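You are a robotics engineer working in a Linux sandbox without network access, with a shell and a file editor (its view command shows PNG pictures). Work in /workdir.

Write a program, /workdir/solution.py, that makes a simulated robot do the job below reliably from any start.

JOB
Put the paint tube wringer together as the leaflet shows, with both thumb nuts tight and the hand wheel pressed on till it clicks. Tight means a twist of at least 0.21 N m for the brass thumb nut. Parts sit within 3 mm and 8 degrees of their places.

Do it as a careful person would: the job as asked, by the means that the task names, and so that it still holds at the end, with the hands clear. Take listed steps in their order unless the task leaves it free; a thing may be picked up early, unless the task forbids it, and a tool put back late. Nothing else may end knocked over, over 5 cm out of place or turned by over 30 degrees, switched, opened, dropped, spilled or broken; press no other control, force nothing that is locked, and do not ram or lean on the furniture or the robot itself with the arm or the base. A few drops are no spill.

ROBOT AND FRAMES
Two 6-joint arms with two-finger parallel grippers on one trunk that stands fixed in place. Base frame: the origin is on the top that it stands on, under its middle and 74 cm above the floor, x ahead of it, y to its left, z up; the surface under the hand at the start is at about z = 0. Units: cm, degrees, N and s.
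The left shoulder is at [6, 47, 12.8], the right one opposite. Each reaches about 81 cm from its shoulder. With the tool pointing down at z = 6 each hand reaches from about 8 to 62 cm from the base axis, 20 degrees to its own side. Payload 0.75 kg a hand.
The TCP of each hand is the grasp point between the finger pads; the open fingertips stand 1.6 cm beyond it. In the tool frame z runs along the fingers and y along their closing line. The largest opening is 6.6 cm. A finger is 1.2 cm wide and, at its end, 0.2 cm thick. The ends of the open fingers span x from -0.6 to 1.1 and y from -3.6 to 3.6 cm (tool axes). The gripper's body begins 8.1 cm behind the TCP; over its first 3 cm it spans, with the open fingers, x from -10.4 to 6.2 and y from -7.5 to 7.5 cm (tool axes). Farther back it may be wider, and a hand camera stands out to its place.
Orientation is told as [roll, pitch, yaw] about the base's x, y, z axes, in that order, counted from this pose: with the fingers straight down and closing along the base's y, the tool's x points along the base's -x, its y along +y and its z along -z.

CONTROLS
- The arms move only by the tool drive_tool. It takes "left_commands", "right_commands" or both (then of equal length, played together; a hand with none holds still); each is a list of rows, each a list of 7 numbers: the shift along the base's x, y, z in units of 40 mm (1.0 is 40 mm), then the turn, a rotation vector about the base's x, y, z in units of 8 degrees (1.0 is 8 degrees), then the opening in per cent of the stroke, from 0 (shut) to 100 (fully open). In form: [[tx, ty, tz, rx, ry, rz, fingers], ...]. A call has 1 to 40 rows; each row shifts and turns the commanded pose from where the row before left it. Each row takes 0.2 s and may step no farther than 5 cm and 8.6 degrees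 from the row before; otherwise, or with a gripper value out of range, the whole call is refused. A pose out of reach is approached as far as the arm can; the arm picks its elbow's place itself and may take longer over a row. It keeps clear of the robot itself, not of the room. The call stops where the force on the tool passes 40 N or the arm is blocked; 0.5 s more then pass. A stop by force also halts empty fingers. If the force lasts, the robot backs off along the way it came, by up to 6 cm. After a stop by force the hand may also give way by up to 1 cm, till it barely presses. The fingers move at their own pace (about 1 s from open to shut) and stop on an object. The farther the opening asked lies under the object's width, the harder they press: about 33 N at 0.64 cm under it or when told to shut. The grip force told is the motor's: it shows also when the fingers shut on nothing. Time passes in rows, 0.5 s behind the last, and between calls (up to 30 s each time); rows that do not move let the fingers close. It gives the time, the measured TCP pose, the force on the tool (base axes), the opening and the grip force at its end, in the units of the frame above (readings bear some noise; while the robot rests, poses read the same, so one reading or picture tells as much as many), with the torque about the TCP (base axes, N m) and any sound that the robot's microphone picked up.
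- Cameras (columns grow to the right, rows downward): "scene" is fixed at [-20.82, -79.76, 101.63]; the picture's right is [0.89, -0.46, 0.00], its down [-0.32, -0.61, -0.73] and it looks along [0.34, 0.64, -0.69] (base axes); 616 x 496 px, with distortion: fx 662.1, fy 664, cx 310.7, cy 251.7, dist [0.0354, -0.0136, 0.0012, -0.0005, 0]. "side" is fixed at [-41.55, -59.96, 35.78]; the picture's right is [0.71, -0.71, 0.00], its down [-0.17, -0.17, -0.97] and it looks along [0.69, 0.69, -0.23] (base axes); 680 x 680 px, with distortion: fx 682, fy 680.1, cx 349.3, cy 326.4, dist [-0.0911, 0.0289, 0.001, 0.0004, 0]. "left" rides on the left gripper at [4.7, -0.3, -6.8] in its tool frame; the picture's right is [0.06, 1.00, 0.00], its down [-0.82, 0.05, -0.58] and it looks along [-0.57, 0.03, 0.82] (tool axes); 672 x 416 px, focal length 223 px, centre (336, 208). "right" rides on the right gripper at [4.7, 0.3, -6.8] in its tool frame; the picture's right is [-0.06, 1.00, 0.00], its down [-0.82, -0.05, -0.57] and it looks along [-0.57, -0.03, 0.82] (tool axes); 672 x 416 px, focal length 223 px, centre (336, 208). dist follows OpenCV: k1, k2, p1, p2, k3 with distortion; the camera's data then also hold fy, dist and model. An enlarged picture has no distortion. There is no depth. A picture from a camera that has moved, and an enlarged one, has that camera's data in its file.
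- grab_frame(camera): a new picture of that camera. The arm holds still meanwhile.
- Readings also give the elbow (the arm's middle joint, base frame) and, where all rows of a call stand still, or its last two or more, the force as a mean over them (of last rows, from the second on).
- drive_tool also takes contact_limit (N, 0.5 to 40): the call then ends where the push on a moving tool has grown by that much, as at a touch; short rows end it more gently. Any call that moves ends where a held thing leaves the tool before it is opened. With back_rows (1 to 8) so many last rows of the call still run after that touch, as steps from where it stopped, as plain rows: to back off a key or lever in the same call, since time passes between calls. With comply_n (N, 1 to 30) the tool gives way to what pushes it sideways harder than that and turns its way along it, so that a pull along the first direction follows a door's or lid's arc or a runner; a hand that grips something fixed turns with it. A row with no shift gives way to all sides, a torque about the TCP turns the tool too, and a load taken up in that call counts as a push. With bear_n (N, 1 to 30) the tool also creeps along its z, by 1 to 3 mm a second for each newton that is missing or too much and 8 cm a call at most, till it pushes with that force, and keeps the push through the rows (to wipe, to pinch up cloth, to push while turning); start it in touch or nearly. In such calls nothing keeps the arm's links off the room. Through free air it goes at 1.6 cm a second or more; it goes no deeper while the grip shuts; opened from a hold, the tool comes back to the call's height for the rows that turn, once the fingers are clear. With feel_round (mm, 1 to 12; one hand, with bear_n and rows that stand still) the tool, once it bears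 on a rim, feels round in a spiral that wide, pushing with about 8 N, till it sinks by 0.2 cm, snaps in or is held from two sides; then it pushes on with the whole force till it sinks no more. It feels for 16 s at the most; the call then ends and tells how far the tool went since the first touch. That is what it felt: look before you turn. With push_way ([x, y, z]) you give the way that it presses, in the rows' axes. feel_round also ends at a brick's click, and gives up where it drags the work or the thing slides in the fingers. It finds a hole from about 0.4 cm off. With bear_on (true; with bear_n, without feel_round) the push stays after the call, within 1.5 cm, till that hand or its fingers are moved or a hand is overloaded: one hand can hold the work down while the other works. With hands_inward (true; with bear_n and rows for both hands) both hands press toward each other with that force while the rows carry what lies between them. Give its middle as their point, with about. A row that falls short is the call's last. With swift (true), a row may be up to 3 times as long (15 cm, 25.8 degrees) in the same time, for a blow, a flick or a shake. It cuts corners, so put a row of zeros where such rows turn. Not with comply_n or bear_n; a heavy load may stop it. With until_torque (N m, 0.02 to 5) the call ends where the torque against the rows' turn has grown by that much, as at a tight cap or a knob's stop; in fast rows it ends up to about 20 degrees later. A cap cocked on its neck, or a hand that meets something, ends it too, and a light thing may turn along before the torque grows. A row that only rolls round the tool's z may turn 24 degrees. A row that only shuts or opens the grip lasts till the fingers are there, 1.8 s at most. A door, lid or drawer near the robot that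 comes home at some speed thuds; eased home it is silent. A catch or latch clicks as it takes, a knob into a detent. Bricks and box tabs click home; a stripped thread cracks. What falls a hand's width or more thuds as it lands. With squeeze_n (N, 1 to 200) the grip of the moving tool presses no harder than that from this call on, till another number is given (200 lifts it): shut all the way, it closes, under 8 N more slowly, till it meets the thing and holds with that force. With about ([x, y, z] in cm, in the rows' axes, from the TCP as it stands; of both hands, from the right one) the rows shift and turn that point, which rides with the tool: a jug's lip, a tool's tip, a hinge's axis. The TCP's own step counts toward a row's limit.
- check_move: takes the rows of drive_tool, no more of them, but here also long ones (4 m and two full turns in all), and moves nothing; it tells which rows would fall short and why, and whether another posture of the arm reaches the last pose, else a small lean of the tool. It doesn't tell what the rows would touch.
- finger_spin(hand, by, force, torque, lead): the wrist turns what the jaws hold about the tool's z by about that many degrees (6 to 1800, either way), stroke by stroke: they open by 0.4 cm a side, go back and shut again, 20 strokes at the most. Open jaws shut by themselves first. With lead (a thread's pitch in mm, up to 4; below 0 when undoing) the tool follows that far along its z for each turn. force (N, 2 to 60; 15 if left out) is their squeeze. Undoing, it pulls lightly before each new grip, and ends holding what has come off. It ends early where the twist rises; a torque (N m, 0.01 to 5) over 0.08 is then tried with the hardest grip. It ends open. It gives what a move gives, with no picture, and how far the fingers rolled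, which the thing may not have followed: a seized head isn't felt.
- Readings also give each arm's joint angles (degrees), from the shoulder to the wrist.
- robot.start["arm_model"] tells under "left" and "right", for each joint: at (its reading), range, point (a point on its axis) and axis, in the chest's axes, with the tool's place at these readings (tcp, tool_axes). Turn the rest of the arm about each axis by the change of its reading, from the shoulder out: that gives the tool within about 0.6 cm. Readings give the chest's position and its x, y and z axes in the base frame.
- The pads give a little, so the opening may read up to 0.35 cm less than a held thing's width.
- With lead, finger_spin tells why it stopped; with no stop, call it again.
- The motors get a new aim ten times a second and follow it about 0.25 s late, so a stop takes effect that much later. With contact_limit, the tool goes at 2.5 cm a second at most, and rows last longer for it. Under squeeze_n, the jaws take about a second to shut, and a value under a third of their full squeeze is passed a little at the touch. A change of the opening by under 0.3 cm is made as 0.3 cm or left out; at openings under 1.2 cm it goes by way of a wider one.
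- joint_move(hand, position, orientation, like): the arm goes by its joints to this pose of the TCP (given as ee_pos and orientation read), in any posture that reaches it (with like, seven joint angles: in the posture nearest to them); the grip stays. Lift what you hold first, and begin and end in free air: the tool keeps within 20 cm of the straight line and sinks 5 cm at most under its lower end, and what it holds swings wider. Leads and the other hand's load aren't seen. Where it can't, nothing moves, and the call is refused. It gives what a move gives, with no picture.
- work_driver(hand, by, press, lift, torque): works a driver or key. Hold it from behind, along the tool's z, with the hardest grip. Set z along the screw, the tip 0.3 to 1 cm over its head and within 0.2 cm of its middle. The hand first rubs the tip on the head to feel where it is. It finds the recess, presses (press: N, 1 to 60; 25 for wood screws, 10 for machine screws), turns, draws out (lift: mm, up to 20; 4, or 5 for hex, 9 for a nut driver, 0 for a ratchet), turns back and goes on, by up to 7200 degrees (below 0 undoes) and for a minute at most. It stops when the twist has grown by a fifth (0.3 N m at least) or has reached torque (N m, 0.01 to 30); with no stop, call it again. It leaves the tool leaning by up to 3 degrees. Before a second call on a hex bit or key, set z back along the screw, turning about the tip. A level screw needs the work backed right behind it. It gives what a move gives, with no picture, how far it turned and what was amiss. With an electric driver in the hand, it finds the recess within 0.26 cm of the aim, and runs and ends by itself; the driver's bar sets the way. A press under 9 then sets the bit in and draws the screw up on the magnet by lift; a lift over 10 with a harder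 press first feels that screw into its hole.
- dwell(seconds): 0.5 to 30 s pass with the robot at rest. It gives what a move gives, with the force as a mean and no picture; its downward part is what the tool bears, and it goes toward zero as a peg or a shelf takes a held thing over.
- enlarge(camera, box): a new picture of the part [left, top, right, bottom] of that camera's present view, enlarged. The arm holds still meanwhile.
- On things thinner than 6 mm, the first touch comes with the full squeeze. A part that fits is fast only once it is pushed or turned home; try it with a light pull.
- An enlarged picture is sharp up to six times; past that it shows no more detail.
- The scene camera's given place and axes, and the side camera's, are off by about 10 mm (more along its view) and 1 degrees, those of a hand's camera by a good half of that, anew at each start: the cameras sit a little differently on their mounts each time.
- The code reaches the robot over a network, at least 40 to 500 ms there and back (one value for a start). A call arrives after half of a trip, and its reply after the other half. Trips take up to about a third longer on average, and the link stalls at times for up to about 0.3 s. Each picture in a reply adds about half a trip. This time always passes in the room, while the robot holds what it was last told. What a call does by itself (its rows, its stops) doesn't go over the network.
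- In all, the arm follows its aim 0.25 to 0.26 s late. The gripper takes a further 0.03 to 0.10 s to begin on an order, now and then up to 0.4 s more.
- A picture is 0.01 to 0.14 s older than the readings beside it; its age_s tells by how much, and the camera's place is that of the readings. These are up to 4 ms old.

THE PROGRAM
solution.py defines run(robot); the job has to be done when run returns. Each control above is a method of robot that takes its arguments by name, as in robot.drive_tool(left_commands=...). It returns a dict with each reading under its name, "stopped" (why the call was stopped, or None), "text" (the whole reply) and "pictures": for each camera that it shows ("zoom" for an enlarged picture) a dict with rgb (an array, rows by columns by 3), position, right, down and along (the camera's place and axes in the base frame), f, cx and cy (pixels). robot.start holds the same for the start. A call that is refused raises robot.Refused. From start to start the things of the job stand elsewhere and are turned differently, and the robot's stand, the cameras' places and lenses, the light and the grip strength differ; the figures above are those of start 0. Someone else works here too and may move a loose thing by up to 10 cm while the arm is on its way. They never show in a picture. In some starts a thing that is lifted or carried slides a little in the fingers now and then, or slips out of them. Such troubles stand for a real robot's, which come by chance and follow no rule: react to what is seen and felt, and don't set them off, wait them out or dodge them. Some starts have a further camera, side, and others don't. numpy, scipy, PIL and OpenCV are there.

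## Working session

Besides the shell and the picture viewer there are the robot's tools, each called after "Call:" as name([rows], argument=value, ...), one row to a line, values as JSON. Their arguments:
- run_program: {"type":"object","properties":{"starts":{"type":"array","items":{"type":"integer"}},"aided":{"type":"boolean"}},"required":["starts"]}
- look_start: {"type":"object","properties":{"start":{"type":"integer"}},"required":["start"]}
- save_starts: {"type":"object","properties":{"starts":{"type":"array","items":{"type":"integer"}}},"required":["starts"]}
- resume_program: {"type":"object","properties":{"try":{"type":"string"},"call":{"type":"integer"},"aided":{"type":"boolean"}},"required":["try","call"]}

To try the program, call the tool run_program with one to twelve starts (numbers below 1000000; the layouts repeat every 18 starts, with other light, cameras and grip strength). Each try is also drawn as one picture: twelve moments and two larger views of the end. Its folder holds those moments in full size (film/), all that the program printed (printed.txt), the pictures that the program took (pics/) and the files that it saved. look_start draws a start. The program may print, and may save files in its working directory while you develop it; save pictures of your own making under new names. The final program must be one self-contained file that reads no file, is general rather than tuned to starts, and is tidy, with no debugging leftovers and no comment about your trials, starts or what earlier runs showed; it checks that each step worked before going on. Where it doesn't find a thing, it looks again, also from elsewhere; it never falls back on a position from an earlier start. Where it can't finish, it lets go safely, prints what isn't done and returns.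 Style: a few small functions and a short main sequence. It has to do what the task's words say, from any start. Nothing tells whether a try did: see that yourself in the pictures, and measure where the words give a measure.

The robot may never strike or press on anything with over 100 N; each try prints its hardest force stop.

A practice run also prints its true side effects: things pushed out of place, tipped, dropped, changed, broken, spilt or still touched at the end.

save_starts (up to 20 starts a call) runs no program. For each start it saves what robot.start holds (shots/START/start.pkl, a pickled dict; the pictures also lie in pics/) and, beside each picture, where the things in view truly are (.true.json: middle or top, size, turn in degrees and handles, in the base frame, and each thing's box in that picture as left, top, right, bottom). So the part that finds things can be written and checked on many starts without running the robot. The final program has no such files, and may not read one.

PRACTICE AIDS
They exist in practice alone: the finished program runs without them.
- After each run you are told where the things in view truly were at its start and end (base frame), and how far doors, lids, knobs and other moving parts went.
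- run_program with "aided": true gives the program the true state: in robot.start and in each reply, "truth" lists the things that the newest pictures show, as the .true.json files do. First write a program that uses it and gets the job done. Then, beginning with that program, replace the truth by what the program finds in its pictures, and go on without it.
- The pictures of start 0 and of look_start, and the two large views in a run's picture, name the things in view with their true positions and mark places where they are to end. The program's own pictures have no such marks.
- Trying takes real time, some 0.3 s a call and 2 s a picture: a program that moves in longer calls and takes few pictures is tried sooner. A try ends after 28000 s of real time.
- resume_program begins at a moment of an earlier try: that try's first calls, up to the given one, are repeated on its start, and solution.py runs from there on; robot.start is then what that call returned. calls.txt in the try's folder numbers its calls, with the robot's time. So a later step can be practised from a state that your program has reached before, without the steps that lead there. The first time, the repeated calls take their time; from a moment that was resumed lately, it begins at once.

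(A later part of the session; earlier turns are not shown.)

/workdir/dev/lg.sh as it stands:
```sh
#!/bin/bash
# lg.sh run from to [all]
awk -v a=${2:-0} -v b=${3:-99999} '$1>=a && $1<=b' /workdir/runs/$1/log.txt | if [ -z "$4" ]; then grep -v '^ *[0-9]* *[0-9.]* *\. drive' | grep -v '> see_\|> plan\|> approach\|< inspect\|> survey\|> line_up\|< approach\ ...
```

```bash
cd /workdir && dev/lg.sh 047_start99 250 264 | cut -c1-190; dev/lg.sh 047_start99 284 330 | cut -c1-170 | head -40; echo;  dev/lg.sh 047_start122 218 241 | cut -c1-190; dev/lg.sh 047_start122 259 300 | cut -c1-190
```

```text
 250 799.9 nudge [-0.14 -0.34 -0. ] -> [ 0.02 -0.05 -0. ] 1 calls
 254 803.9 see NUT 0.59 [25.27 -3.75 5.35] rot [ 0.5 0.3 13.4] #126
 254 803.9 < see_held 0.02 cpu 0.4
 255 808.5 CHECKPOINT holding thumb nut real 2638 cpu 352
 255 808.5 > slide_in left
 257 810.0 see NUT 0.54 [32.56 4.58 15.42] rot [-1.2 1.1 0.8] #127
 257 810.0 see NUT 0.54 [32.56 4.58 15.42] rot [-1.2 1. 0.6] #128
 257 810.0 see NUT 0.54 [32.56 4.57 15.42] rot [-1.3 1.1 0.7] #129
 257 810.0 < see_held 0.01 cpu 1.4
 258 810.0 see FRAME 0.46 [28.99 8.82 0.11] rot [0.3 0.9 0.3] #130
 258 810.0 see BRIDGED 0.77 [28.89 8.78 -0.11] rot [-0.5 0.7 0.5] #131
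 260 814.5 see NUT 0.60 [32.43 4.68 13.35] rot [-0.1 0.4 -0.6] #132
 260 814.5 < see_held 0.03 cpu 0.2
 261 814.5 see FRAME 0.39 [28.87 8.67 -0.13] rot [-0.8 -0.4 -0.7] #133
 261 814.5 see BRIDGED 0.74 [28.96 8.75 0. ] rot [-0.6 0.5 0.6] #134
 262 817.6 nudge [ 0.14 -0.25 0. ] -> [-0.02 0.03 -0. ] 1 calls
 262 817.6 > creep_in left
 263 821.7 bear 5 [ 0.03 -0.02 1.74] [-0.1 -0.4 0. ] -> [ 0.25 -0.54 0.85] [-1.7 -1. 0. ] F [0.91, -1.89, 7.52] HEARD 
 264 824.8 bear 5 [ 0.25 -0.54 0.85] [-1.7 -1. 0. ] -> [ 0.23 -0.54 0.82] [-2. -1.2 0. ] F [1.2, -2.62, 10.79] HEARD 
 284 859.8 see NUT 0.19 [32.49 4.12 11.76] rot [-0.9 0.7 -0. ] #151
 284 859.8 < check False cpu 1.7
 284 859.8 < recover None cpu 3.0
 284 859.8 CHECKPOINT before thumb nut real 2783 cpu 362
 284 859.8 > fetch thumb nut
 286 870.3 > inspect left thumb nut [31.42 24.53 1.3 ]
 287 870.3 see NUT 0.23 [31.4 24.72 1.91] rot [ 54.3 -14. -26.5] #152 up [0. 0.82 0.57] no [0.19 0.21 0.17 0.19 0.18 0.23]
 289 880.0 > inspect right thumb nut [30.02 -6.13 1.17]
 290 880.0 see NUT 0.70 [30.01 -6.04 1.31] rot [179.5 1.6 0. ] #153 up [ 0. 0.01 -1. ] OK [0.66 0.32 0.7 0.68 0.68 0.43]
 290 880.0 < survey None cpu 9.8
 290 880.0 < plan (right,grip(w2.77 z[ 0. -0.71 0.71] p[-0. 0.74 -0.99] False),[30.01 -6.04 1.31],[12. 2. 1.39]) cpu 1.5
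 291 892.9 > inspect right thumb nut [30.01 -6.04 1.31]
 292 892.9 see NUT 0.72 [30.14 -5.91 1.43] rot [179.9 -1.7 0.5] #154 up [ 0.01 0. -1. ] OK [0.58 0.29 0.72 0.71 0.51 0.51 0.33 0.71]
 292 892.9 > grasp right thumb nut grip(w2.77 z[ 0. -0.71 0.71] p[-0. 0.74 -0.99] False) [30.14 -5.91 1.43]
 294 897.4 see NUT 0.73 [30.15 -5.87 1.4 ] rot [-110.6 141.7 0.2] #155
 298 902.4 see NUT 0.70 [30.27 -5.96 5.42] rot [-109.8 142.6 -0.3] #156
 298 902.4 < see_held 0.05 cpu 0.2
 298 902.4 > set_down right [12. 2. 1.39]
 300 909.2 see NUT 0.63 [12.05 1.77 4.22] rot [ 26.7 -112.7 -110.1] #157
 300 909.2 < see_held 0.00 cpu 0.2
 303 914.6 > inspect right thumb nut [12.07 1.9 1.47]
 304 914.6 see NUT 0.67 [12.17 1.97 1.54] rot [ 29.5 -110.5 -110.3] #158 up [ 0. 1. -0.] OK [0.31 0.67 0.23 0.67 0.35 0.33 0.43 0.67]
 304 914.6 < set_down None cpu 2.6
 304 914.6 < plan (right,grip(w2.77 z[ 0. -0.97 -0.26] p[0. 1.01 0.47] False),[12.17 1.97 1.54],[12. 2. 1.04]) cpu 1.4
 305 924.1 > inspect right thumb nut [12.17 1.97 1.54]
 306 924.1 see NUT 0.61 [12.12 1.78 1.4 ] rot [ 29.4 -110.6 -110.5] #159 up [ 0. 1. -0.] OK [0.21 0.61 0.25 0.61 0.22 0.3 0.33 0.6 ]
 306 924.1 > grasp right thumb nut grip(w2.77 z[ 0. -0.97 -0.26] p[0. 1.01 0.47] False) [12.12 1.78 1.4 ]
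 308 928.5 see NUT 0.66 [12.16 1.84 1.44] rot [ 13.9 -108.3 -100.9] #160
 310 931.9 nudge [ 0.15 0.28 -0.12] -> [ 0.03 0.02 -0.01] 2 calls
 314 936.1 see NUT 0.72 [12.16 2.01 5.37] rot [ 13.2 -108.5 -100.8] #161
 314 936.1 < see_held 0.04 cpu 0.2
 314 936.1 > set_down right [12. 2. 1.04]
 316 942.6 see NUT 0.74 [11.99 1.87 4.12] rot [ 7.8 -31.5 -147.1] #162
 316 942.6 < see_held 0.01 cpu 0.2
 319 947.9 > inspect right thumb nut [12.03 1.99 1.12]
 320 947.9 see NUT 0.78 [12.22 1.61 0.85] rot [-0. -0.1 0.3] #163 up [ 0. -0. 1.] OK [0.78 0.21 0.26 0.24]
 320 947.9 < plan (left,grip(w2.77 z[ 0. 0. -1.] p[0. 0. 1.25] True),[12.22 1.61 0.85],None) cpu 1.0
 322 961.4 > inspect left thumb nut [12.22 1.61 0.85]
 323 961.4 see NUT 0.69 [11.95 1.54 0.86] rot [0.1 0.5 0.3] #164 up [-0.01 0. 1. ] OK [0.69 0.2 0.35 0.69 0.69 0.69 0.69 0.69]
 323 961.4 > grasp left thumb nut grip(w2.77 z[ 0. 0. -1.] p[0. 0. 1.25] True) [11.95 1.54 0.86]

 218 653.4 nudge [-0.21 -0.09 -0. ] -> [ 0.01 -0.07 -0. ] 1 calls
 222 658.0 see PLATE 0.86 [38.7 28.66 5.92] rot [ 0.4 -0.5 0.8] #119
 222 658.0 < see_held 0.04 cpu 0.4
 223 662.7 CHECKPOINT holding bridge plate real 2328 cpu 338
 223 662.7 > slide_in left
 225 664.5 see FRAME 0.80 [28.52 8.98 0.13] rot [-0.2 -0.4 1.2] #120
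 225 664.5 see BRIDGED 0.46 [28.46 9.02 0.1 ] rot [ 0.1 -0.5 0.7] #121
 227 668.1 see PLATE 0.83 [30.39 9.19 15.22] rot [-0.5 -0.2 0.8] #122
 227 668.1 < see_held 0.04 cpu 0.3
 229 670.0 see PLATE 0.82 [30.39 9.06 13.35] rot [ 0. -0.2 1.5] #123
 229 670.0 < see_held 0.02 cpu 0.2
 229 670.0 nudge [ 0.02 0.01 0. -0.03 -0.01 -0. ] -> [ 0.02 0.01 0. -0.03 -0.01 -0. ] 0 calls
 229 670.0 > creep_in left
 230 674.7 bear 5 [-0.01 0.01 2.31] [0.2 0.1 0.3] -> [-0.03 0.03 1.69] [-0.5 -0.3 0.4] F [1.18, -2.26, 8.98] HEARD 
 231 678.5 bear 5 [-0.03 0.03 1.69] [-0.5 -0.3 0.4] -> [-0.02 -0.01 1.69] [-0.7 -0.4 0.4] F [-0.39, 0.63, 9.46] HEARD 
 231 678.5 < creep_in False cpu 0.0
 232 696.6 bear 9 {'feel_round': 4} [-0.02 -0.01 1.69] [-0.7 -0.4 0.4] -> [-0.14 -0.26 -0.27] [-0.9 -1.3 0.1] F [1.19, 0.82, 11.39] HEARD 
 232 696.6 > creep_in left
 233 698.6 bear 5 [-0.14 -0.26 -0.27] [-0.9 -1.3 0.1] -> [-0.15 -0.27 -0.26] [-0.7 -1.2 0.2] F [-1.6, 7.71, 8.26] HEARD 
 233 698.6 < creep_in True cpu 0.0
 235 701.8 > check left bridge plate grip(w4.6 z[ 0. 0. -1.] p[0. 0. 1.2] True)
 236 701.8 see FRAME 0.30 [28.52 8.78 0.11] rot [-0.3 -0.6 0.4] #124
 236 701.8 see BRIDGED 0.60 [28.53 8.85 0.09] rot [ 0.1 -0.1 1. ] #125
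 236 701.8 < see_frame None cpu 2.4
 237 701.8 see PLATE 0.80 [30.26 8.93 11.8 ] rot [-8.6 0.3 -1.4] #126
 237 701.8 > grasp left bridge plate grip(w4.6 z[ 0. 0. -1.] p[0. 0. 1.2] True) [30.26 8.93 11.8 ]
 239 706.9 see PLATE 0.81 [30.17 8.78 11.83] rot [-9.8 0.1 -1. ] #127
 241 710.1 < check True cpu 3.4
 241 710.1 CHECKPOINT holding bridge plate real 2462 cpu 343
 241 710.1 > slide_in left
 241 710.1 > creep_in left
 259 755.9 see PLATE 0.73 [30.85 8.9 11.97] rot [ 5.2 10.3 -3.9] #136
 259 755.9 > grasp left bridge plate grip(w4.6 z[ 0. 0. -1.] p[0. 0. 0.7] True) [30.85 8.9 11.97]
 261 759.7 see PLATE 0.84 [30.84 8.84 11.94] rot [ 6.4 11.7 -3.6] #137
 262 761.2 nudge [-0.32 0.02 0.06] -> [-0.06 -0. 0.01] 1 calls
 264 764.1 < check True cpu 2.0
 264 764.1 < recover None cpu 4.3
 264 764.1 CHECKPOINT holding bridge plate real 2599 cpu 350
 264 764.1 > slide_in left
 264 764.1 > creep_in left
 265 767.3 bear 5 [0.48 0.02 1.01] [ 4.8 10.1 -4.9] -> [0.49 0.02 0.98] [ 4.3 9.8 -5.2] F [4.81, -8.38, 10.23] HEARD 
 265 767.3 < creep_in False cpu 0.0
 266 772.1 bear 9 {'feel_round': 4} [0.49 0.02 0.98] [ 4.3 9.8 -5.2] -> [0.57 0.01 0.32] [ 3.9 9.2 -6.9] F [3.01, -4.5, 11.72] it sank and bears again, or is held from two sides; the comm HE
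 266 772.1 > creep_in left
 267 774.8 bear 5 [0.57 0.01 0.32] [ 3.9 9.2 -6.9] -> [0.56 0.01 0.31] [ 3.7 9.1 -6.9] F [3.13, -4.85, 11.77] HEARD 
 267 774.8 < creep_in True cpu 0.0
 269 777.8 > check left bridge plate grip(w4.6 z[ 0. 0. -1.] p[0. 0. 0.7] True)
 270 777.8 see FRAME 0.39 [28.41 8.88 0.06] rot [0.7 0.4 1.2] #138
 270 777.8 see BRIDGED 0.48 [28.4 8.89 0.05] rot [0.6 0.2 1.1] #139
 271 777.8 see PLATE 0.75 [30.94 8.89 10.98] rot [ 0.3 0.4 -5.8] #140
 271 777.8 < check True cpu 1.9
 271 777.8 CHECKPOINT before thumb nut real 2640 cpu 352
 271 777.8 > fetch thumb nut
 271 777.8 < plan (right,grip(w2.77 z[ 0. 0. -1.] p[0. 0. 1.25] True),[ 29.5 -18.83 1.14],[12. -2. 0.7]) cpu 1.6
 273 793.5 > inspect right thumb nut [ 29.5 -18.83 1.13]
 274 793.5 see NUT 0.82 [ 29.29 -18.89 1.34] rot [-0.6 0.3 -3.4] #141 up [-0. -0.01 1. ] OK [0.82 0.24 0.43 0.78]
 274 793.5 > grasp right thumb nut grip(w2.77 z[ 0. 0. -1.] p[0. 0. 1.25] True) [ 29.29 -18.89 1.34]
 276 796.2 see NUT 0.80 [ 29.33 -18.9 1.38] rot [ -0.4 0.7 151.3] #142
 280 800.6 see NUT 0.72 [ 29.4 -18.67 5.49] rot [ 0.1 0.3 150. ] #143
 280 800.6 < see_held 0.02 cpu 0.2
 280 800.6 > set_down right [12. -2. 0.7]
 282 806.6 see NUT 0.69 [12.21 -2.23 3.66] rot [ -1.9 0. 118.9] #144
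 282 806.6 < see_held 0.01 cpu 0.2
 285 811.7 > inspect right thumb nut [12.3 -2.1 0.75]
 286 811.7 see NUT 0.73 [12.29 -2.11 0.61] rot [ -0.7 0.6 117. ] #145 up [-0.01 0. 1. ] OK [0.72 0.15 0.38 0.73 0.73 0.74 0.73 0.73]
 286 811.7 < set_down None cpu 2.5
 286 811.7 < plan (left,grip(w2.77 z[ 0. 0. -1.] p[0. 0. 1.25] True),[12.29 -2.11 0.71],None) cpu 0.9
 288 826.7 > inspect left thumb nut [12.29 -2.11 0.61]
 289 826.7 see NUT 0.70 [12.05 -1.87 0.97] rot [0.2 0.3 1.4] #146 up [-0. 0. 1.] OK [0.7 0.2 0.37 0.69 0.7 0.69 0.69 0.69]
 289 826.7 > grasp left thumb nut grip(w2.77 z[ 0. 0. -1.] p[0. 0. 1.25] True) [12.05 -1.87 0.97]
 291 830.5 see NUT 0.69 [12.01 -1.84 0.96] rot [ 0.2 -0.2 41.8] #147
 295 834.8 see NUT 0.59 [12.09 -1.98 4.73] rot [ 0.5 0.1 40.7] #148
 295 834.8 < see_held 0.02 cpu 0.2
 296 840.0 CHECKPOINT holding thumb nut real 2755 cpu 361
 296 840.0 > slide_in left
 298 841.5 see NUT 0.57 [32.19 4.4 13.97] rot [ 1.7 0.6 -2.7] #149
 298 841.5 see NUT 0.57 [32.19 4.4 13.98] rot [ 1.7 0.6 -3.2] #150
 298 841.5 see NUT 0.57 [32.19 4.41 13.98] rot [ 1.8 0.5 -3.3] #151
 298 841.5 < see_held 0.03 cpu 1.4
 299 841.5 see FRAME 0.55 [28.47 8.76 0.04] rot [0.7 0.2 1.1] #152
 299 841.5 see BRIDGED 0.68 [28.46 8.74 0. ] rot [-0.2 0.3 1.3] #153
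```

```bash
cd /workdir && wc -l src/*.py && cat src/a_geo.py src/d_kin.py
```

```text
  147 src/a_geo.py
  154 src/b_pic.py
  203 src/c_shapes.py
  219 src/d_kin.py
  165 src/e_cal.py
  102 src/f_see.py
  231 src/g_pick.py
  198 src/h_fit.py
   54 src/m_main.py
  239 src/z_dev.py
 1712 total
import collections
import copy
import dataclasses
import functools
import itertools
import re

import cv2
import numpy as np
from scipy.optimize import least_squares
from scipy.spatial import ConvexHull
from scipy.spatial.transform import Rotation

X, Y, Z = np.eye(3)


# ---------------------------------------------------------------- poses

def unit(v):
    return v / np.linalg.norm(v, axis=-1, keepdims=True)


def turn(axis, degrees):
    return Rotation.from_rotvec(np.radians(degrees) * np.asarray(axis, float)).as_matrix()


def rotvec(R):
    return Rotation.from_matrix(R).as_rotvec()


def pose(p=(0, 0, 0), R=np.eye(3)):
    T = np.eye(4)
    T[:3, :3], T[:3, 3] = R, p
    return T


def inv(T):
    return pose(-T[:3, :3].T @ T[:3, 3], T[:3, :3].T)


def apply(T, points):
    return np.asarray(points, float) @ T[:3, :3].T + T[:3, 3]


def twist(T):
    """A pose as six numbers: shift and rotation vector."""
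    return np.r_[T[:3, 3], rotvec(T[:3, :3])]


def untwist(v):
    return pose(v[:3], Rotation.from_rotvec(v[3:]).as_matrix())


def between(a, b):
    """The angle between two directions, in degrees."""
    return np.degrees(np.arctan2(np.linalg.norm(np.cross(a, b)), a @ b))


def onto(a, b):
    """The least turn that takes direction a to direction b."""
    return turn(unit(np.cross(a, b) + 1e-12), between(a, b))


# ---------------------------------------------------------------- shapes

def box(x, y, z):
    return np.array([(a, b, c) for a in x for b in y for c in z], float)


def lathe(rings, at=(0, 0), sides=40):
    """Corners of a convex round body about z, from (height, radius) pairs."""
    a = np.arange(sides) * 2 * np.pi / sides
    return np.vstack([np.c_[at[0] + r * np.cos(a), at[1] + r * np.sin(a), np.full(sides, z)] for z, r in rings])


class Shape:
    """A union of convex bodies, with points along its edges to compare with pictures."""

    def __init__(self, bodies, spacing, holes=(), plain=()):
        hulls = [ConvexHull(b) for b in [*bodies, *plain]]
        self.corners = np.vstack([h.points[h.vertices] for h in hulls])
        self.radius = np.linalg.norm(np.ptp(self.corners, axis=0)) / 2
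        self.planes = [np.unique(h.equations.round(6), axis=0) for h in hulls]
        rows = [self.edge_points(h, spacing) for h in hulls[:len(bodies)]]
        rows = np.vstack(rows) if rows else np.zeros((0, 12))
        rows = rows[self.stands_out(rows)]
        for centre, radius, up in holes:
            a = np.linspace(0, 2 * np.pi, int(24 * radius / spacing) + 16, endpoint=False)
            out = np.c_[np.cos(a), np.sin(a), 0 * a]
            rows = np.vstack([rows, np.c_[centre + radius * out, np.cross(Z, out), np.tile(np.r_[0, 0, up, 0, 0, up], (len(a), 1))]])
        self.rows = rows
        self.keep(slice(None))

    def keep(self, which):
        self.points, self.along, self.n1, self.n2 = np.split(self.rows[which], 4, axis=1)
        bend = (self.n1 * self.n2).sum(1)
        self.sharp = (bend < 0.915) | (bend > 0.999999)

    @staticmethod
    def edge_points(hull, spacing):
        rows, normals = [], hull.equations[:, :3]
        for i, (corners, beside) in enumerate(zip(hull.simplices, hull.neighbors)):
            for k, j in enumerate(beside):
                if j > i and normals[i] @ normals[j] < 0.9999:
                    a, b = hull.points[np.delete(corners, k)]
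                    n = int(np.linalg.norm(b - a) / spacing + (0.618 * len(rows)) % 1) or int(len(rows) % 2 == 0)
                    t = (np.arange(n)[:, None] + 0.5) / max(n, 1)
                    rows.append(np.c_[a + t * (b - a), np.tile(np.r_[unit(b - a), normals[i], normals[j]], (n, 1))])
        return np.vstack(rows)

    def stands_out(self, rows):
        """Tells the edges of the union from those that are buried or lie flush with another body."""
        p, along, n1, n2 = np.split(rows, 4, axis=1)
        filled = 0
        for a in (np.arange(16) + 0.5) * np.pi / 8:
            filled = filled + self.inside(p + 0.01 * (np.cos(a) * n1 + np.sin(a) * np.cross(along, n1)))
        covered = self.inside(p + 0.01 * unit(n1 + n2))
        return (filled < 16) & ((filled < 8) | (filled > 9) | (~covered & ((n1 * n2).sum(1) > 0.9)))

    def inside(self, points, margin=0.0):
        hit = np.zeros(len(points), bool)
        for planes in self.planes:
            hit |= (points @ planes[:, :3].T + planes[:, 3]).max(1) < margin
        return hit

    def hides(self, eye, points, margin=-0.015):
        """Which of the points this shape hides from the eye (all in its own axes)."""
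        hidden = np.zeros(len(points), bool)
        for planes in self.planes:
            start = planes[:, :3] @ eye + planes[:, 3] - margin
            rate = (points - eye) @ planes[:, :3].T
            t = -start / np.where(abs(rate) < 1e-9, 1e-9, rate)
            hidden |= np.where(rate < 0, t, 0).max(1) < np.where(rate >= 0, t, 1).min(1).clip(max=1)
        return hidden

    def holding(self, things):
        """This shape with other (shape, pose) in it, which may hide its edges."""
        whole = copy.copy(self)
        whole.planes = self.planes + [planes @ inv(T) for shape, T in things for planes in shape.planes]
        return whole

    def facing(self, eye):
        """Edge points that show from the eye if nothing is in the way, and which of them are outline."""
        a, b = ((eye - self.points) * self.n1).sum(1) > 0, ((eye - self.points) * self.n2).sum(1) > 0
        return (a != b) | (a & b & self.sharp), a != b


# ---------------------------------------------------------------- the arms

UPPER_ARM, FOREARM, WRIST, REACH, TRUNK = 30.594, 30.0, 20.0, 59.6, 5.0
FLANGE = np.array([[0, 0, 1.0], [0, 1, 0], [-1, 0, 0]])
LOWEST, HIGHEST = np.radians([[-170, -160, -5, -120, 12, -168], [170, -12, 160, 120, 121, 168]])
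LAG = np.radians([0.19, 1.12, 0.55, 0.21, 0.31, 0.2])  # how far friction holds each joint back from its aim
STIFFNESS, IDLE_TORQUE = np.degrees([1.7, 1.7, 1.7, 0.55, 0.55, 0.17]), np.array([0, -0.7, -0.25, 0, 0, 0])  # N m a radian, N m
FOCAL, PICTURE, CRUISE = 223, np.array([672, 416]), 19.0


class Mishap(Exception):
    """A step didn't work; the part has to be looked for and taken again."""


def about(axis, angle):
    R, c, s = np.eye(3), np.cos(angle), np.sin(angle)
    i, j = (axis + 1) % 3, (axis + 2) % 3
    R[i, i], R[i, j], R[j, i], R[j, j] = c, -s, s, c
    return R


def downward(yaw=0.0, pitch=0.0, roll=0.0):
    return turn(Z, yaw) @ turn(Y, pitch) @ turn(X, roll) @ np.diag([-1.0, 1, -1])


def backed(T, distance):
    return T @ pose(-distance * Z)


def above(T):
    return pose(Z * max(0, CRUISE - T[2, 3])) @ T


def forward(shoulder, q):
    A = about(2, q[0]) @ about(1, q[1])
    B = A @ about(1, q[2])
    C = B @ about(0, q[3]) @ about(1, q[4]) @ about(0, q[5])
    return pose(shoulder + UPPER_ARM * A[:, 0] + FOREARM * B[:, 0] + WRIST * C[:, 0], C @ FLANGE)


def joints(shoulder, T):
    w = backed(T, WRIST)[:3, 3] - shoulder
    d = np.linalg.norm(w)
    lift = np.arcsin(w[2] / d) + np.arccos(np.clip((UPPER_ARM ** 2 + d * d - FOREARM ** 2) / (2 * UPPER_ARM * d), -1, 1))
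    bend = np.arccos(np.clip((d * d - UPPER_ARM ** 2 - FOREARM ** 2) / (2 * UPPER_ARM * FOREARM), -1, 1))
    swing = np.arctan2(w[1], w[0])
    M = (about(2, swing) @ about(1, bend - lift)).T @ T[:3, :3] @ FLANGE.T
    return np.array([swing, -lift, bend, np.arctan2(M[1, 0], -M[2, 0]), np.arccos(np.clip(M[0, 0], -1, 1)), np.arctan2(M[0, 1], M[0, 2])])


class Hand:
    """One arm with its gripper and camera. q is the joints as read, q + offsets as they truly are, q + slack as last ordered."""

    def __init__(self, robot, listen, name, side):
        self.robot, self.listen, self.name, self.side, self.shoulder = robot, listen, name, side, np.array([6, 47 * side, 12.8])
        self.offsets, self.slack, self.opening, self.knocks = np.zeros(6), np.zeros(6), WIDEST, 0
        self.part = self.held = self.grip = None  # what it holds, that part's pose in the tool's axes, and the grip as planned
        self.read(robot.start)
        self.order = self.tool[:3, :3]  # the tool's turn as last ordered
        camera = robot.start['pictures'][name]
        axes = Rotation.from_matrix(np.c_[camera['right'], camera['down'], camera['along']]).as_matrix()
        self.mount = inv(self.tool) @ pose(camera['position'], axes)

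    def read(self, reply):
        roll, pitch, yaw = reply[self.name + '_orientation']
        self.q = joints(self.shoulder, pose(reply[self.name + '_ee_pos'], downward(yaw, pitch, roll)))
        self.width, self.reply = reply[self.name + '_width'], reply

    def call(self, control, **arguments):
        try:
            reply = getattr(self.robot, control)(**arguments)
        except self.robot.Refused as refusal:
            raise Mishap(f'the robot refused a call ({refusal})')
        self.listen(str(reply.get('heard')))
        return reply

    def at(self, q):
        return forward(self.shoulder, q + self.offsets)

    @property
    def tool(self):
        return self.at(self.q)

    @property
    def load(self):
        return self.tool @ self.held

    def solve(self, T):
        """The joint readings for pose T, or for a pose near it if T is out of reach."""
        w = backed(T, WRIST)[:3, 3] - self.shoulder
        short = min(0, np.sqrt(max(REACH ** 2 - w[2] ** 2, 1)) / np.hypot(*w[:2]) - 1)
        return (joints(self.shoulder, pose(short * w * [1, 1, 0]) @ T) - self.offsets).clip(LOWEST, HIGHEST)

    def reaches(self, T):
        """Whether the arm gets to T with some play in its joints, and with its forearm clear of the trunk."""
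        q, wrist = self.solve(T), backed(T, WRIST)[:3, 3]
        if np.linalg.norm(wrist - self.shoulder) > REACH - 0.8 or (q < LOWEST + 0.1).any() or (q > HIGHEST - 0.1).any():
            return False
        return np.hypot(*np.linspace(self.shoulder, wrist, 30)[:, :2].T).min() > TRUNK

    def play(self, rows, **options):
        for row in rows:
            self.order = Rotation.from_rotvec(8 * row[3:], degrees=True).as_matrix() @ self.order
        for i in range(0, len(rows), 40):
            commands = [[*map(float, row), min(100.0, 100 * self.opening / WIDEST)] for row in rows[i:i + 40]]
            self.read(self.call('drive_tool', **{self.name + '_commands': commands}, **options))
            if self.reply['stopped']:
                break

    def sense(self):
        """Tells from the motors' torques how far the joints' aims lie beyond them."""
        force, torque = np.array(self.reply[self.name + '_contact_force']), np.array(self.reply[self.name + '_ft_torque'])
        here, *moved = [backed(forward(self.shoulder, self.q + 1e-5 * e), WRIST) for e in np.eye(7, 6, -1)]
        work = np.array([force @ (T - here)[:3, 3] / 100 + torque @ rotvec(T[:3, :3] @ here[:3, :3].T) for T in moved])
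        self.slack = (-work / 1e-5 - IDLE_TORQUE) / STIFFNESS

    def anchor(self):
        """Orders the present pose anew, so that the ordered turn is known exactly."""
        place = dict(position=self.reply[self.name + '_ee_pos'], orientation=self.reply[self.name + '_orientation'])
        self.read(self.call('joint_move', hand=self.name, **place))
        self.order = downward(*place['orientation'][::-1])

    def roll(self, to, **options):
        """Rolls the wrist alone to this angle. Gives the torque against it."""
        angle = to - np.degrees(self.q[5])
        n = int(abs(angle) / 23.5) + 1
        self.play([np.r_[0, 0, 0, self.order[:, 2] * angle / n / 8]] * n, **options)
        return -np.sign(angle) * self.tool[:3, 2] @ self.reply[self.name + '_ft_torque']

    def drive(self, aims, **options):
        """Orders the joints through these aims, a row or more for each."""
        rows, last = [], self.q + self.slack
        for aim in aims:
            A, B = forward(self.shoulder, last), forward(self.shoulder, aim)
            step = np.r_[(B[:3, 3] - A[:3, 3]) / 4, np.degrees(rotvec(B[:3, :3] @ A[:3, :3].T)) / 8].round(7)
            n = int(max(np.linalg.norm(step[:3]) / 1.2, np.linalg.norm(step[3:]) / 1.05)) + 1
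            rows, last = rows + [step / n] * n, aim
        self.play(rows, **options)
        self.slack = 0 * LAG if self.reply['stopped'] else last - self.q
        if self.part and self.width < self.grip.width / 2:
            self.part = None
            raise Mishap('it left the fingers')

    def move(self, *poses, pace=3.5):
        """Goes straight from pose to pose through free air, each joint's aim ahead by its lag."""
        aims, last, slack = [], self.q, self.slack.clip(-LAG, LAG)
        for T in poses:
            start, goal = last, self.solve(T)
            a, b = self.at(start)[:3, 3], self.at(goal)[:3, 3]
            n = int(max(np.linalg.norm(b - a) / pace, abs(goal - start)[3:].max() / np.radians(7))) + 1
            for t in np.r_[1:n, n - 0.5, n - 0.15, n] / n:
                q = self.solve(pose(a + t * (b - a), self.at(start + t * (goal - start))[:3, :3]))
                slack, last = (slack + 4 * (q - last)).clip(-LAG, LAG), q
                aims.append(q + slack)
        self.drive(aims)
        if self.reply['stopped']:
            self.knocks += 1
            raise Mishap('the arm was stopped: ' + str(self.reply['stopped']))
        if np.linalg.norm((self.at(last) - self.tool)[:3, 3]) > 4.5:
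            raise Mishap(f'the {self.name} arm fell short')
        self.slack = np.where(abs(slack) < LAG, self.slack.clip(-LAG, LAG), slack)

    def travel(self, T):
        """Goes to T; unless it is close by, up and over everything."""
        step = twist(inv(self.tool) @ T)
        near = np.linalg.norm(step[:3]) < 3 and np.linalg.norm(step[3:]) < 0.3
        self.move(*([] if near else [above(self.tool), above(T)]), T)

    def bear(self, way, distance, force, **options):
        """Creeps straight along way, about so far, or till it presses with that force."""
        lead = (4 * (self.solve(pose(0.5 * way) @ self.tool) - self.q)).clip(-LAG, LAG) if distance else self.slack
        self.drive([self.q + lead] * int(np.clip(distance / 0.22, 2, 40)), bear_n=force, push_way=[*map(float, way)], **options)
        self.slack = 0 * LAG if self.reply['stopped'] else lead

    def set_fingers(self, opening, squeeze=200):
        self.opening = opening
        self.play([np.zeros(6)], squeeze_n=squeeze)

    def let_go(self, opening):
        self.part = None
        self.set_fingers(opening)
        self.sense()

    def rates(self, points):
        """How points in the tool's axes move with each joint."""
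        return np.array([apply(self.at(self.q + 1e-5 * e), points) - apply(self.tool, points) for e in np.eye(6)]) / 1e-5

    def nudge(self, points, goals, way, play):
        """Lines points in the tool's axes up with their goals, seen along way. Friction holds the arm while its light joints are tapped."""
        def miss():
            return ((goals - apply(self.tool, points)) @ flat).ravel()

        def effect(chosen):
            return (self.rates(points) @ flat).reshape(6, -1).T * chosen
        flat = np.eye(3) - np.outer(way, way)
        light = max(np.array([[1, 0, 0, 0, 1, 1], [1, 0, 0, 1, 0, 1]]), key=lambda chosen: np.linalg.svd(effect(chosen))[1][1])
        boost, before, rest = np.zeros(6), np.zeros(6), self.q
        for n in range(10):
            if np.linalg.norm(miss().reshape(-1, 3), axis=1).max() < play + 0.008 * n:
                break
            J, start = effect(light), np.where(light, self.q, rest)
            step = np.linalg.solve(J.T @ J + 0.3 * np.eye(6), J.T @ miss())
            step *= abs(step) * np.linalg.norm(J, axis=0) / len(points) ** 0.5 > 0.45 * play
            boost *= step * before > 0
            tap = start + step + np.sign(step) * LAG * (0.9 + boost)
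            self.drive([tap, tap, start + step / 2])
            boost, before = np.where((self.q - start) * np.sign(step) < 0.3 * abs(step), boost + 0.3, boost / 2), step
            self.slack += 0.5 * light * (self.q - start - step)  # a joint that strays shows where its aim truly lies

    def look(self, point, radius, cover=()):
        """A picture round a point, wide enough for a ball of that radius."""
        camera = self.tool @ self.mount
        c = apply(inv(camera), point)
        half = PICTURE / 2 * np.clip(FOCAL * radius * np.linalg.norm(c) / c[2] ** 2 / (PICTURE[1] / 2), 1 / 6, 1)
        middle = np.clip(PICTURE / 2 + FOCAL * c[:2] / max(c[2], 1), half, PICTURE - half)
        reply = self.call('enlarge', camera=self.name, box=[round(v) for v in (*(middle - half), *(middle + half))])
        return View(reply['pictures']['zoom'], camera, [(fingers_shape(round(self.width, 1)), self.tool), *cover])
```

```bash
cd /workdir && cat src/g_pick.py
```

```text
# ---------------------------------------------------------------- picking up and setting down

GAP, STANDOFF = 0.5, 6.5  # room beside each finger, and how far back the hand looks before it takes something
STEEPEST = 52  # how far a hand may lean


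def visit(bench, hand, T):
    """Takes a hand to T, once the other is out of the way."""
    for other in bench.hands.values():
        if other is not hand and other.tool[1, 3] * other.side < 26:
            other.travel(station(other))
    hand.travel(T)


def strain(hand, T, opening, obstacles, fingers=True):
    """How awkward it is for the hand to stand at T; infinite where it can't."""
    tilt = between(T[:3, 2], -Z)
    if tilt > STEEPEST or not hand.reaches(T):
        return np.inf
    points, wanted = hand_points(opening)
    room = (distances(apply(T, points), obstacles) / wanted)[(wanted > 1.5) | fingers].min()
    q = hand.solve(T)
    return np.inf if room < 0.3 else tilt / 30 + (q[5] / 2.5) ** 2 + (q[2] < 0.6) + 4 * max(0, 1 - room)


def fitting_strain(bench, hand, part, grip):
    if hand.name != part.hand or not grip.final:
        return np.inf
    T = bench.frame @ part.place @ grip.pose
    return strain(hand, T, grip.width + GAP, bench.obstacles(part), fingers=False) if hand.reaches(backed(T, -2)) else np.inf


def ways_to_take(bench, part, T):
    """Each way to take the part lying at T, the best first: (cost, whether it can be fitted so, hand, grip, the part's pose for it)."""
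    obstacles, ways = bench.obstacles(part), []
    for hand, grip in itertools.product(bench.hands.values(), part.kind.grips):
        later = None
        for P in [T @ pose(R=S) for S in part.kind.twins]:
            now = strain(hand, P @ grip.pose, min(grip.width + 2 * GAP, WIDEST), obstacles)
            if now < np.inf:
                later = later or fitting_strain(bench, hand, part, grip)
                ways.append((now + grip.cost + min(later, 20) + 8 * max(0, part.tried(P @ grip.pose) - 1), later < np.inf, hand, grip, P))
    return sorted(ways, key=lambda way: way[0])


def free_spots(bench, part):
    """Flat places with room round them, the best for passing from hand to hand first."""
    into, half = bench.obstacles(part)
    grid, ring = box(range(8, 45, 2), range(-30, 25, 2), (0,)), lathe([(0, part.kind.shape.radius + 1)], sides=12)
    grid = np.array([p + Z * bench.floor(p) for p in grid if len({bench.floor(p + r) for r in ring}) == 1])
    room = distances(grid + Z, (into[2:], half[2:])) - part.kind.shape.radius
    far = np.max([np.linalg.norm(grid - hand.shoulder, axis=1) for hand in bench.hands.values()], axis=0)
    order = np.argsort(far.clip(55) - 1.5 * room.clip(max=5))
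    return grid[order[room[order] > min(1.5, room.max() - 0.5)]]


def ways_to_leave(kind, grip):
    """The ways of lying that a part in this grip can be left in, and how it has to lean for each. A small one rights itself."""
    for rest in kind.rests:
        down = rest @ grip.pose[:3, 2]
        spare = np.clip(between(down, -Z) - 36, 0, 24) * (kind.shape.radius < 3 and rest is kind.rests[0])
        leaning = turn(unit(np.cross(down, -Z) + 1e-12), spare) @ rest
        lowest = (apply(grip.pose, hand_points(grip.width)[0]) @ leaning[2]).min() + kind.height(leaning)
        if between(down, -Z) - spare < STEEPEST and lowest > 0.07:
            yield rest, leaning


def leads_on(bench, part, T):
    """Whether the part, lying at T, could be taken and fitted, or at least be turned more upright."""
    return any(cost < 6 or any(rest[2, 2] > T[2, 2] + 0.5 for rest, _ in ways_to_leave(part.kind, grip))
               for cost, _, _, grip, _ in ways_to_take(bench, part, T))


def place_to_leave(bench, hand, part, grip, rest, leaning):
    """Where a part in this grip can be let go, leaning so, to lie as rest and be taken from there to good purpose."""
    kind, obstacles = part.kind, bench.obstacles(part)
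    for spot in free_spots(bench, part)[:40:3]:
        options = [(strain(hand, bench.lying(kind, spot, H @ leaning) @ grip.pose, min(grip.width + 2 * GAP, WIDEST), obstacles), H) for H in spins(Z, 12)]
        for cost, H in sorted(options, key=lambda option: option[0])[:8]:
            if cost < np.inf and leads_on(bench, part, bench.lying(kind, spot, H @ rest)):
                return bench.lying(kind, spot, H @ leaning)
    return None


def plan(bench, part):
    """The hand and grip to take the part with, the part's pose for that grip, and where to set it down (None if it can be fitted).
    There may be no such plan."""
    ways = ways_to_take(bench, part, pose(max(bench.sunk(part, part.pose), 0) * Z) @ part.pose)
    if ways and ways[0][1]:
        return *ways[0][2:], None
    distinct = {(hand, id(grip)): (hand, grip, P) for _, _, hand, grip, P in reversed(ways)}
    moves = [(hand, grip, P, *lie) for _, _, hand, grip, P in ways if distinct[hand, id(grip)][2] is P for lie in ways_to_leave(part.kind, grip)]
    for rest in part.kind.rests:
        for hand, grip, P, _, leaning in [move for move in moves if move[3] is rest][:6]:
            T = place_to_leave(bench, hand, part, grip, rest, leaning)
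            if T is not None:
                return hand, grip, P, T
    return None


def way_to_rake(bench, part):
    """The hand, the tool's pose behind the part or on top of it, and the stroke that draws the part into the open."""
    into, half = obstacles = bench.obstacles(part)
    middle, points, options = part.pose[:3, 3], apply(part.pose, part.kind.shape.points), []
    for way in np.array(spins(Z, 12)) @ X:
        room = [min(3, distances(points + d * way, (into[2:], half[2:])).min()) for d in range(5)]
        far = max(58, min(np.linalg.norm(middle + 4 * way - hand.shoulder) for hand in bench.hands.values()))
        gain = 2 * np.mean(room) + 8 * min(0, min(room) - room[0]) + 5 * bool(ways_to_take(bench, part, pose(4 * way) @ part.pose)) - far
        line = points[abs((points - middle) @ np.cross(Z, way)) < 0.6]
        behind = ((middle - line) @ way).max() + 0.8
        for back, height, extra in ((behind, bench.floor(middle - behind * way), 0), (0, line[:, 2].max(), 5)):
            tip = np.r_[(middle - back * way)[:2], height + 0.6]
            for hand, H, pitch in itertools.product(bench.hands.values(), spins(Z, 12), (0, -35, 35)):
                T, stroke = backed(pose(tip, H @ downward(pitch=pitch)), FINGERTIP), (4 + 1.5 * bool(back)) * way
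                cost = sum(strain(hand, pose(t * stroke) @ T, 0, obstacles) for t in (0, 1))
                again = sum(np.linalg.norm((T - P)[:3, 3]) < 1 for P in part.tries)
                options.append((cost + extra + 4 * again - gain, hand, T, stroke))
    cost, *way = min(options, key=lambda option: option[0])
    if cost == np.inf:
        part.pose = None
        raise Mishap('no hand can get at it')
    return way


def rake(bench, part):
    """Draws a part that can't be taken as it lies into the open, with the shut fingers bearing lightly on what is under them."""
    for _ in range(2):
        seen, (hand, T, stroke) = part.pose, way_to_rake(bench, part)
        hand.opening = 0
        visit(bench, hand, backed(T, STANDOFF))
        if not inspect(bench, hand, part, seen[:3, 3]):  # the fingers may hide it
            break
        if plan(bench, part):
            return
    part.tries += (T,)
    hand.move(T, pace=1.2)
    hand.bear(-Z, 4, 3)
    hand.drive([hand.solve(pose(t * stroke) @ hand.tool) + hand.slack for t in np.arange(1, 41) / 40], bear_n=3, push_way=[0, 0, -1])
    hand.sense()
    hand.move(backed(hand.tool, STANDOFF), pace=2)
    hand.set_fingers(WIDEST)
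    inspect(bench, hand, part, seen[:3, 3] + 0.7 * stroke, 4)


def approach(bench, part):
    """Brings a hand over the part, looking for it again till it lies where the plan has it."""
    for _ in range(8):
        survey(bench, [part])
        if part.pose is None:
            raise Mishap('it is not to be seen')
        way = plan(bench, part)
        if way is None:
            rake(bench, part)
            continue
        hand, grip, P, later = way
        hand.opening = min(grip.width + 2 * GAP, WIDEST)
        part.tries += (P @ grip.pose,)
        visit(bench, hand, backed(P @ grip.pose, STANDOFF))
        spot = part.pose[:3, 3]
        if inspect(bench, hand, part, spot) or inspect(bench, hand, part, spot, 4):
            seen = pose(part.pose[:3, 3], part.kind.align(P[:3, :3], part.pose[:3, :3]))
            change = twist(inv(P) @ seen)
            if np.linalg.norm(change[:3]) < 1.5 and np.linalg.norm(change[3:]) < 0.15:
                return hand, grip, seen, later
    raise Mishap('it keeps lying elsewhere')


def grasp(bench, hand, part, grip, P):
    """Comes down over the part, which lies at pose P, and shuts the fingers on it."""
    kind, T = part.kind, P @ grip.pose
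    clear = FINGERTIP - apply(inv(grip.pose), kind.shape.corners)[:, 2].min() + 0.5
    hand.move(backed(T, clear), pace=2)
    view = hand.look(P[:3, 3], kind.shape.radius + 1, bench.cover(part))
    agrees, seen = search(view, kind.shape, [P], leeway((0.4, 0.4, 0.15), 1.5))
    if agrees < 0.4:
        raise Mishap('it has moved')
    T = pose(seen[:3, 3] - P[:3, 3]) @ T
    if np.linalg.norm((inv(T) @ hand.tool)[:2, 3]) > 0.2:
        hand.nudge([Z], apply(T, [Z]), T[:3, 2], 0.12)
    hand.move(T, pace=1.2)
    hand.set_fingers(0)
    hand.held, part.pose = inv(hand.tool) @ pose(seen[:3, 3], P[:3, :3]), None
    hand.held[1, 3] = inv(grip.pose)[1, 3]
    if not -0.5 < hand.width - grip.width < 0.4:
        part.pose = seen
        raise Mishap('the fingers did not close on it')
    hand.part, hand.grip, part.tries, bench.looks = part, grip, (), 0


def way_in(bench, part):
    return bench.frame[:3, 1] if part.kind is WHEEL else -bench.frame[:3, 2]


def draw_out(bench, hand):
    """Draws the held part back the way it goes in, if it is near its place. Tells whether it is free of the frame."""
    part, start = hand.part, hand.tool
    if np.linalg.norm((bench.frame @ part.place - hand.load)[:3, 3]) > part.kind.entry + 2:
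        return True
    hand.bear(-way_in(bench, part), part.kind.entry + 2, 6)
    return np.linalg.norm((hand.tool - start)[:3, 3]) > part.kind.entry


def set_down(bench, hand, P):
    """Leaves the held part at pose P."""
    part = hand.part
    R = P[:3, :3] @ hand.grip.pose[:3, :3]
    hand.travel(pose(3 * Z) @ P @ hand.grip.pose)
    see_held(bench, hand)
    T = bench.lying(part.kind, P[:3, 3], R @ hand.held[:3, :3]) @ inv(hand.held)
    hand.move(pose(0.05 * Z) @ T, pace=1.2)
    part.pose = hand.tool @ hand.held
    hand.let_go(min(hand.width + 2 * GAP, WIDEST))
    hand.move(backed(hand.tool, STANDOFF), pace=2)
    inspect(bench, hand, part, part.pose[:3, 3])


def fetch(bench, part):
    """Gets the part into the hand that fits it, in a grip that suits its place."""
    for _ in range(5):
        hand, grip, P, later = approach(bench, part)
        grasp(bench, hand, part, grip, P)
        if not draw_out(bench, hand):
            raise Mishap('it sticks in the frame')
        hand.move(pose(4 * Z) @ hand.tool, pace=2)
        see_held(bench, hand)
        if later is None:
            return
        set_down(bench, hand, later)
    raise Mishap('it could not be brought into a fitting grip')
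```

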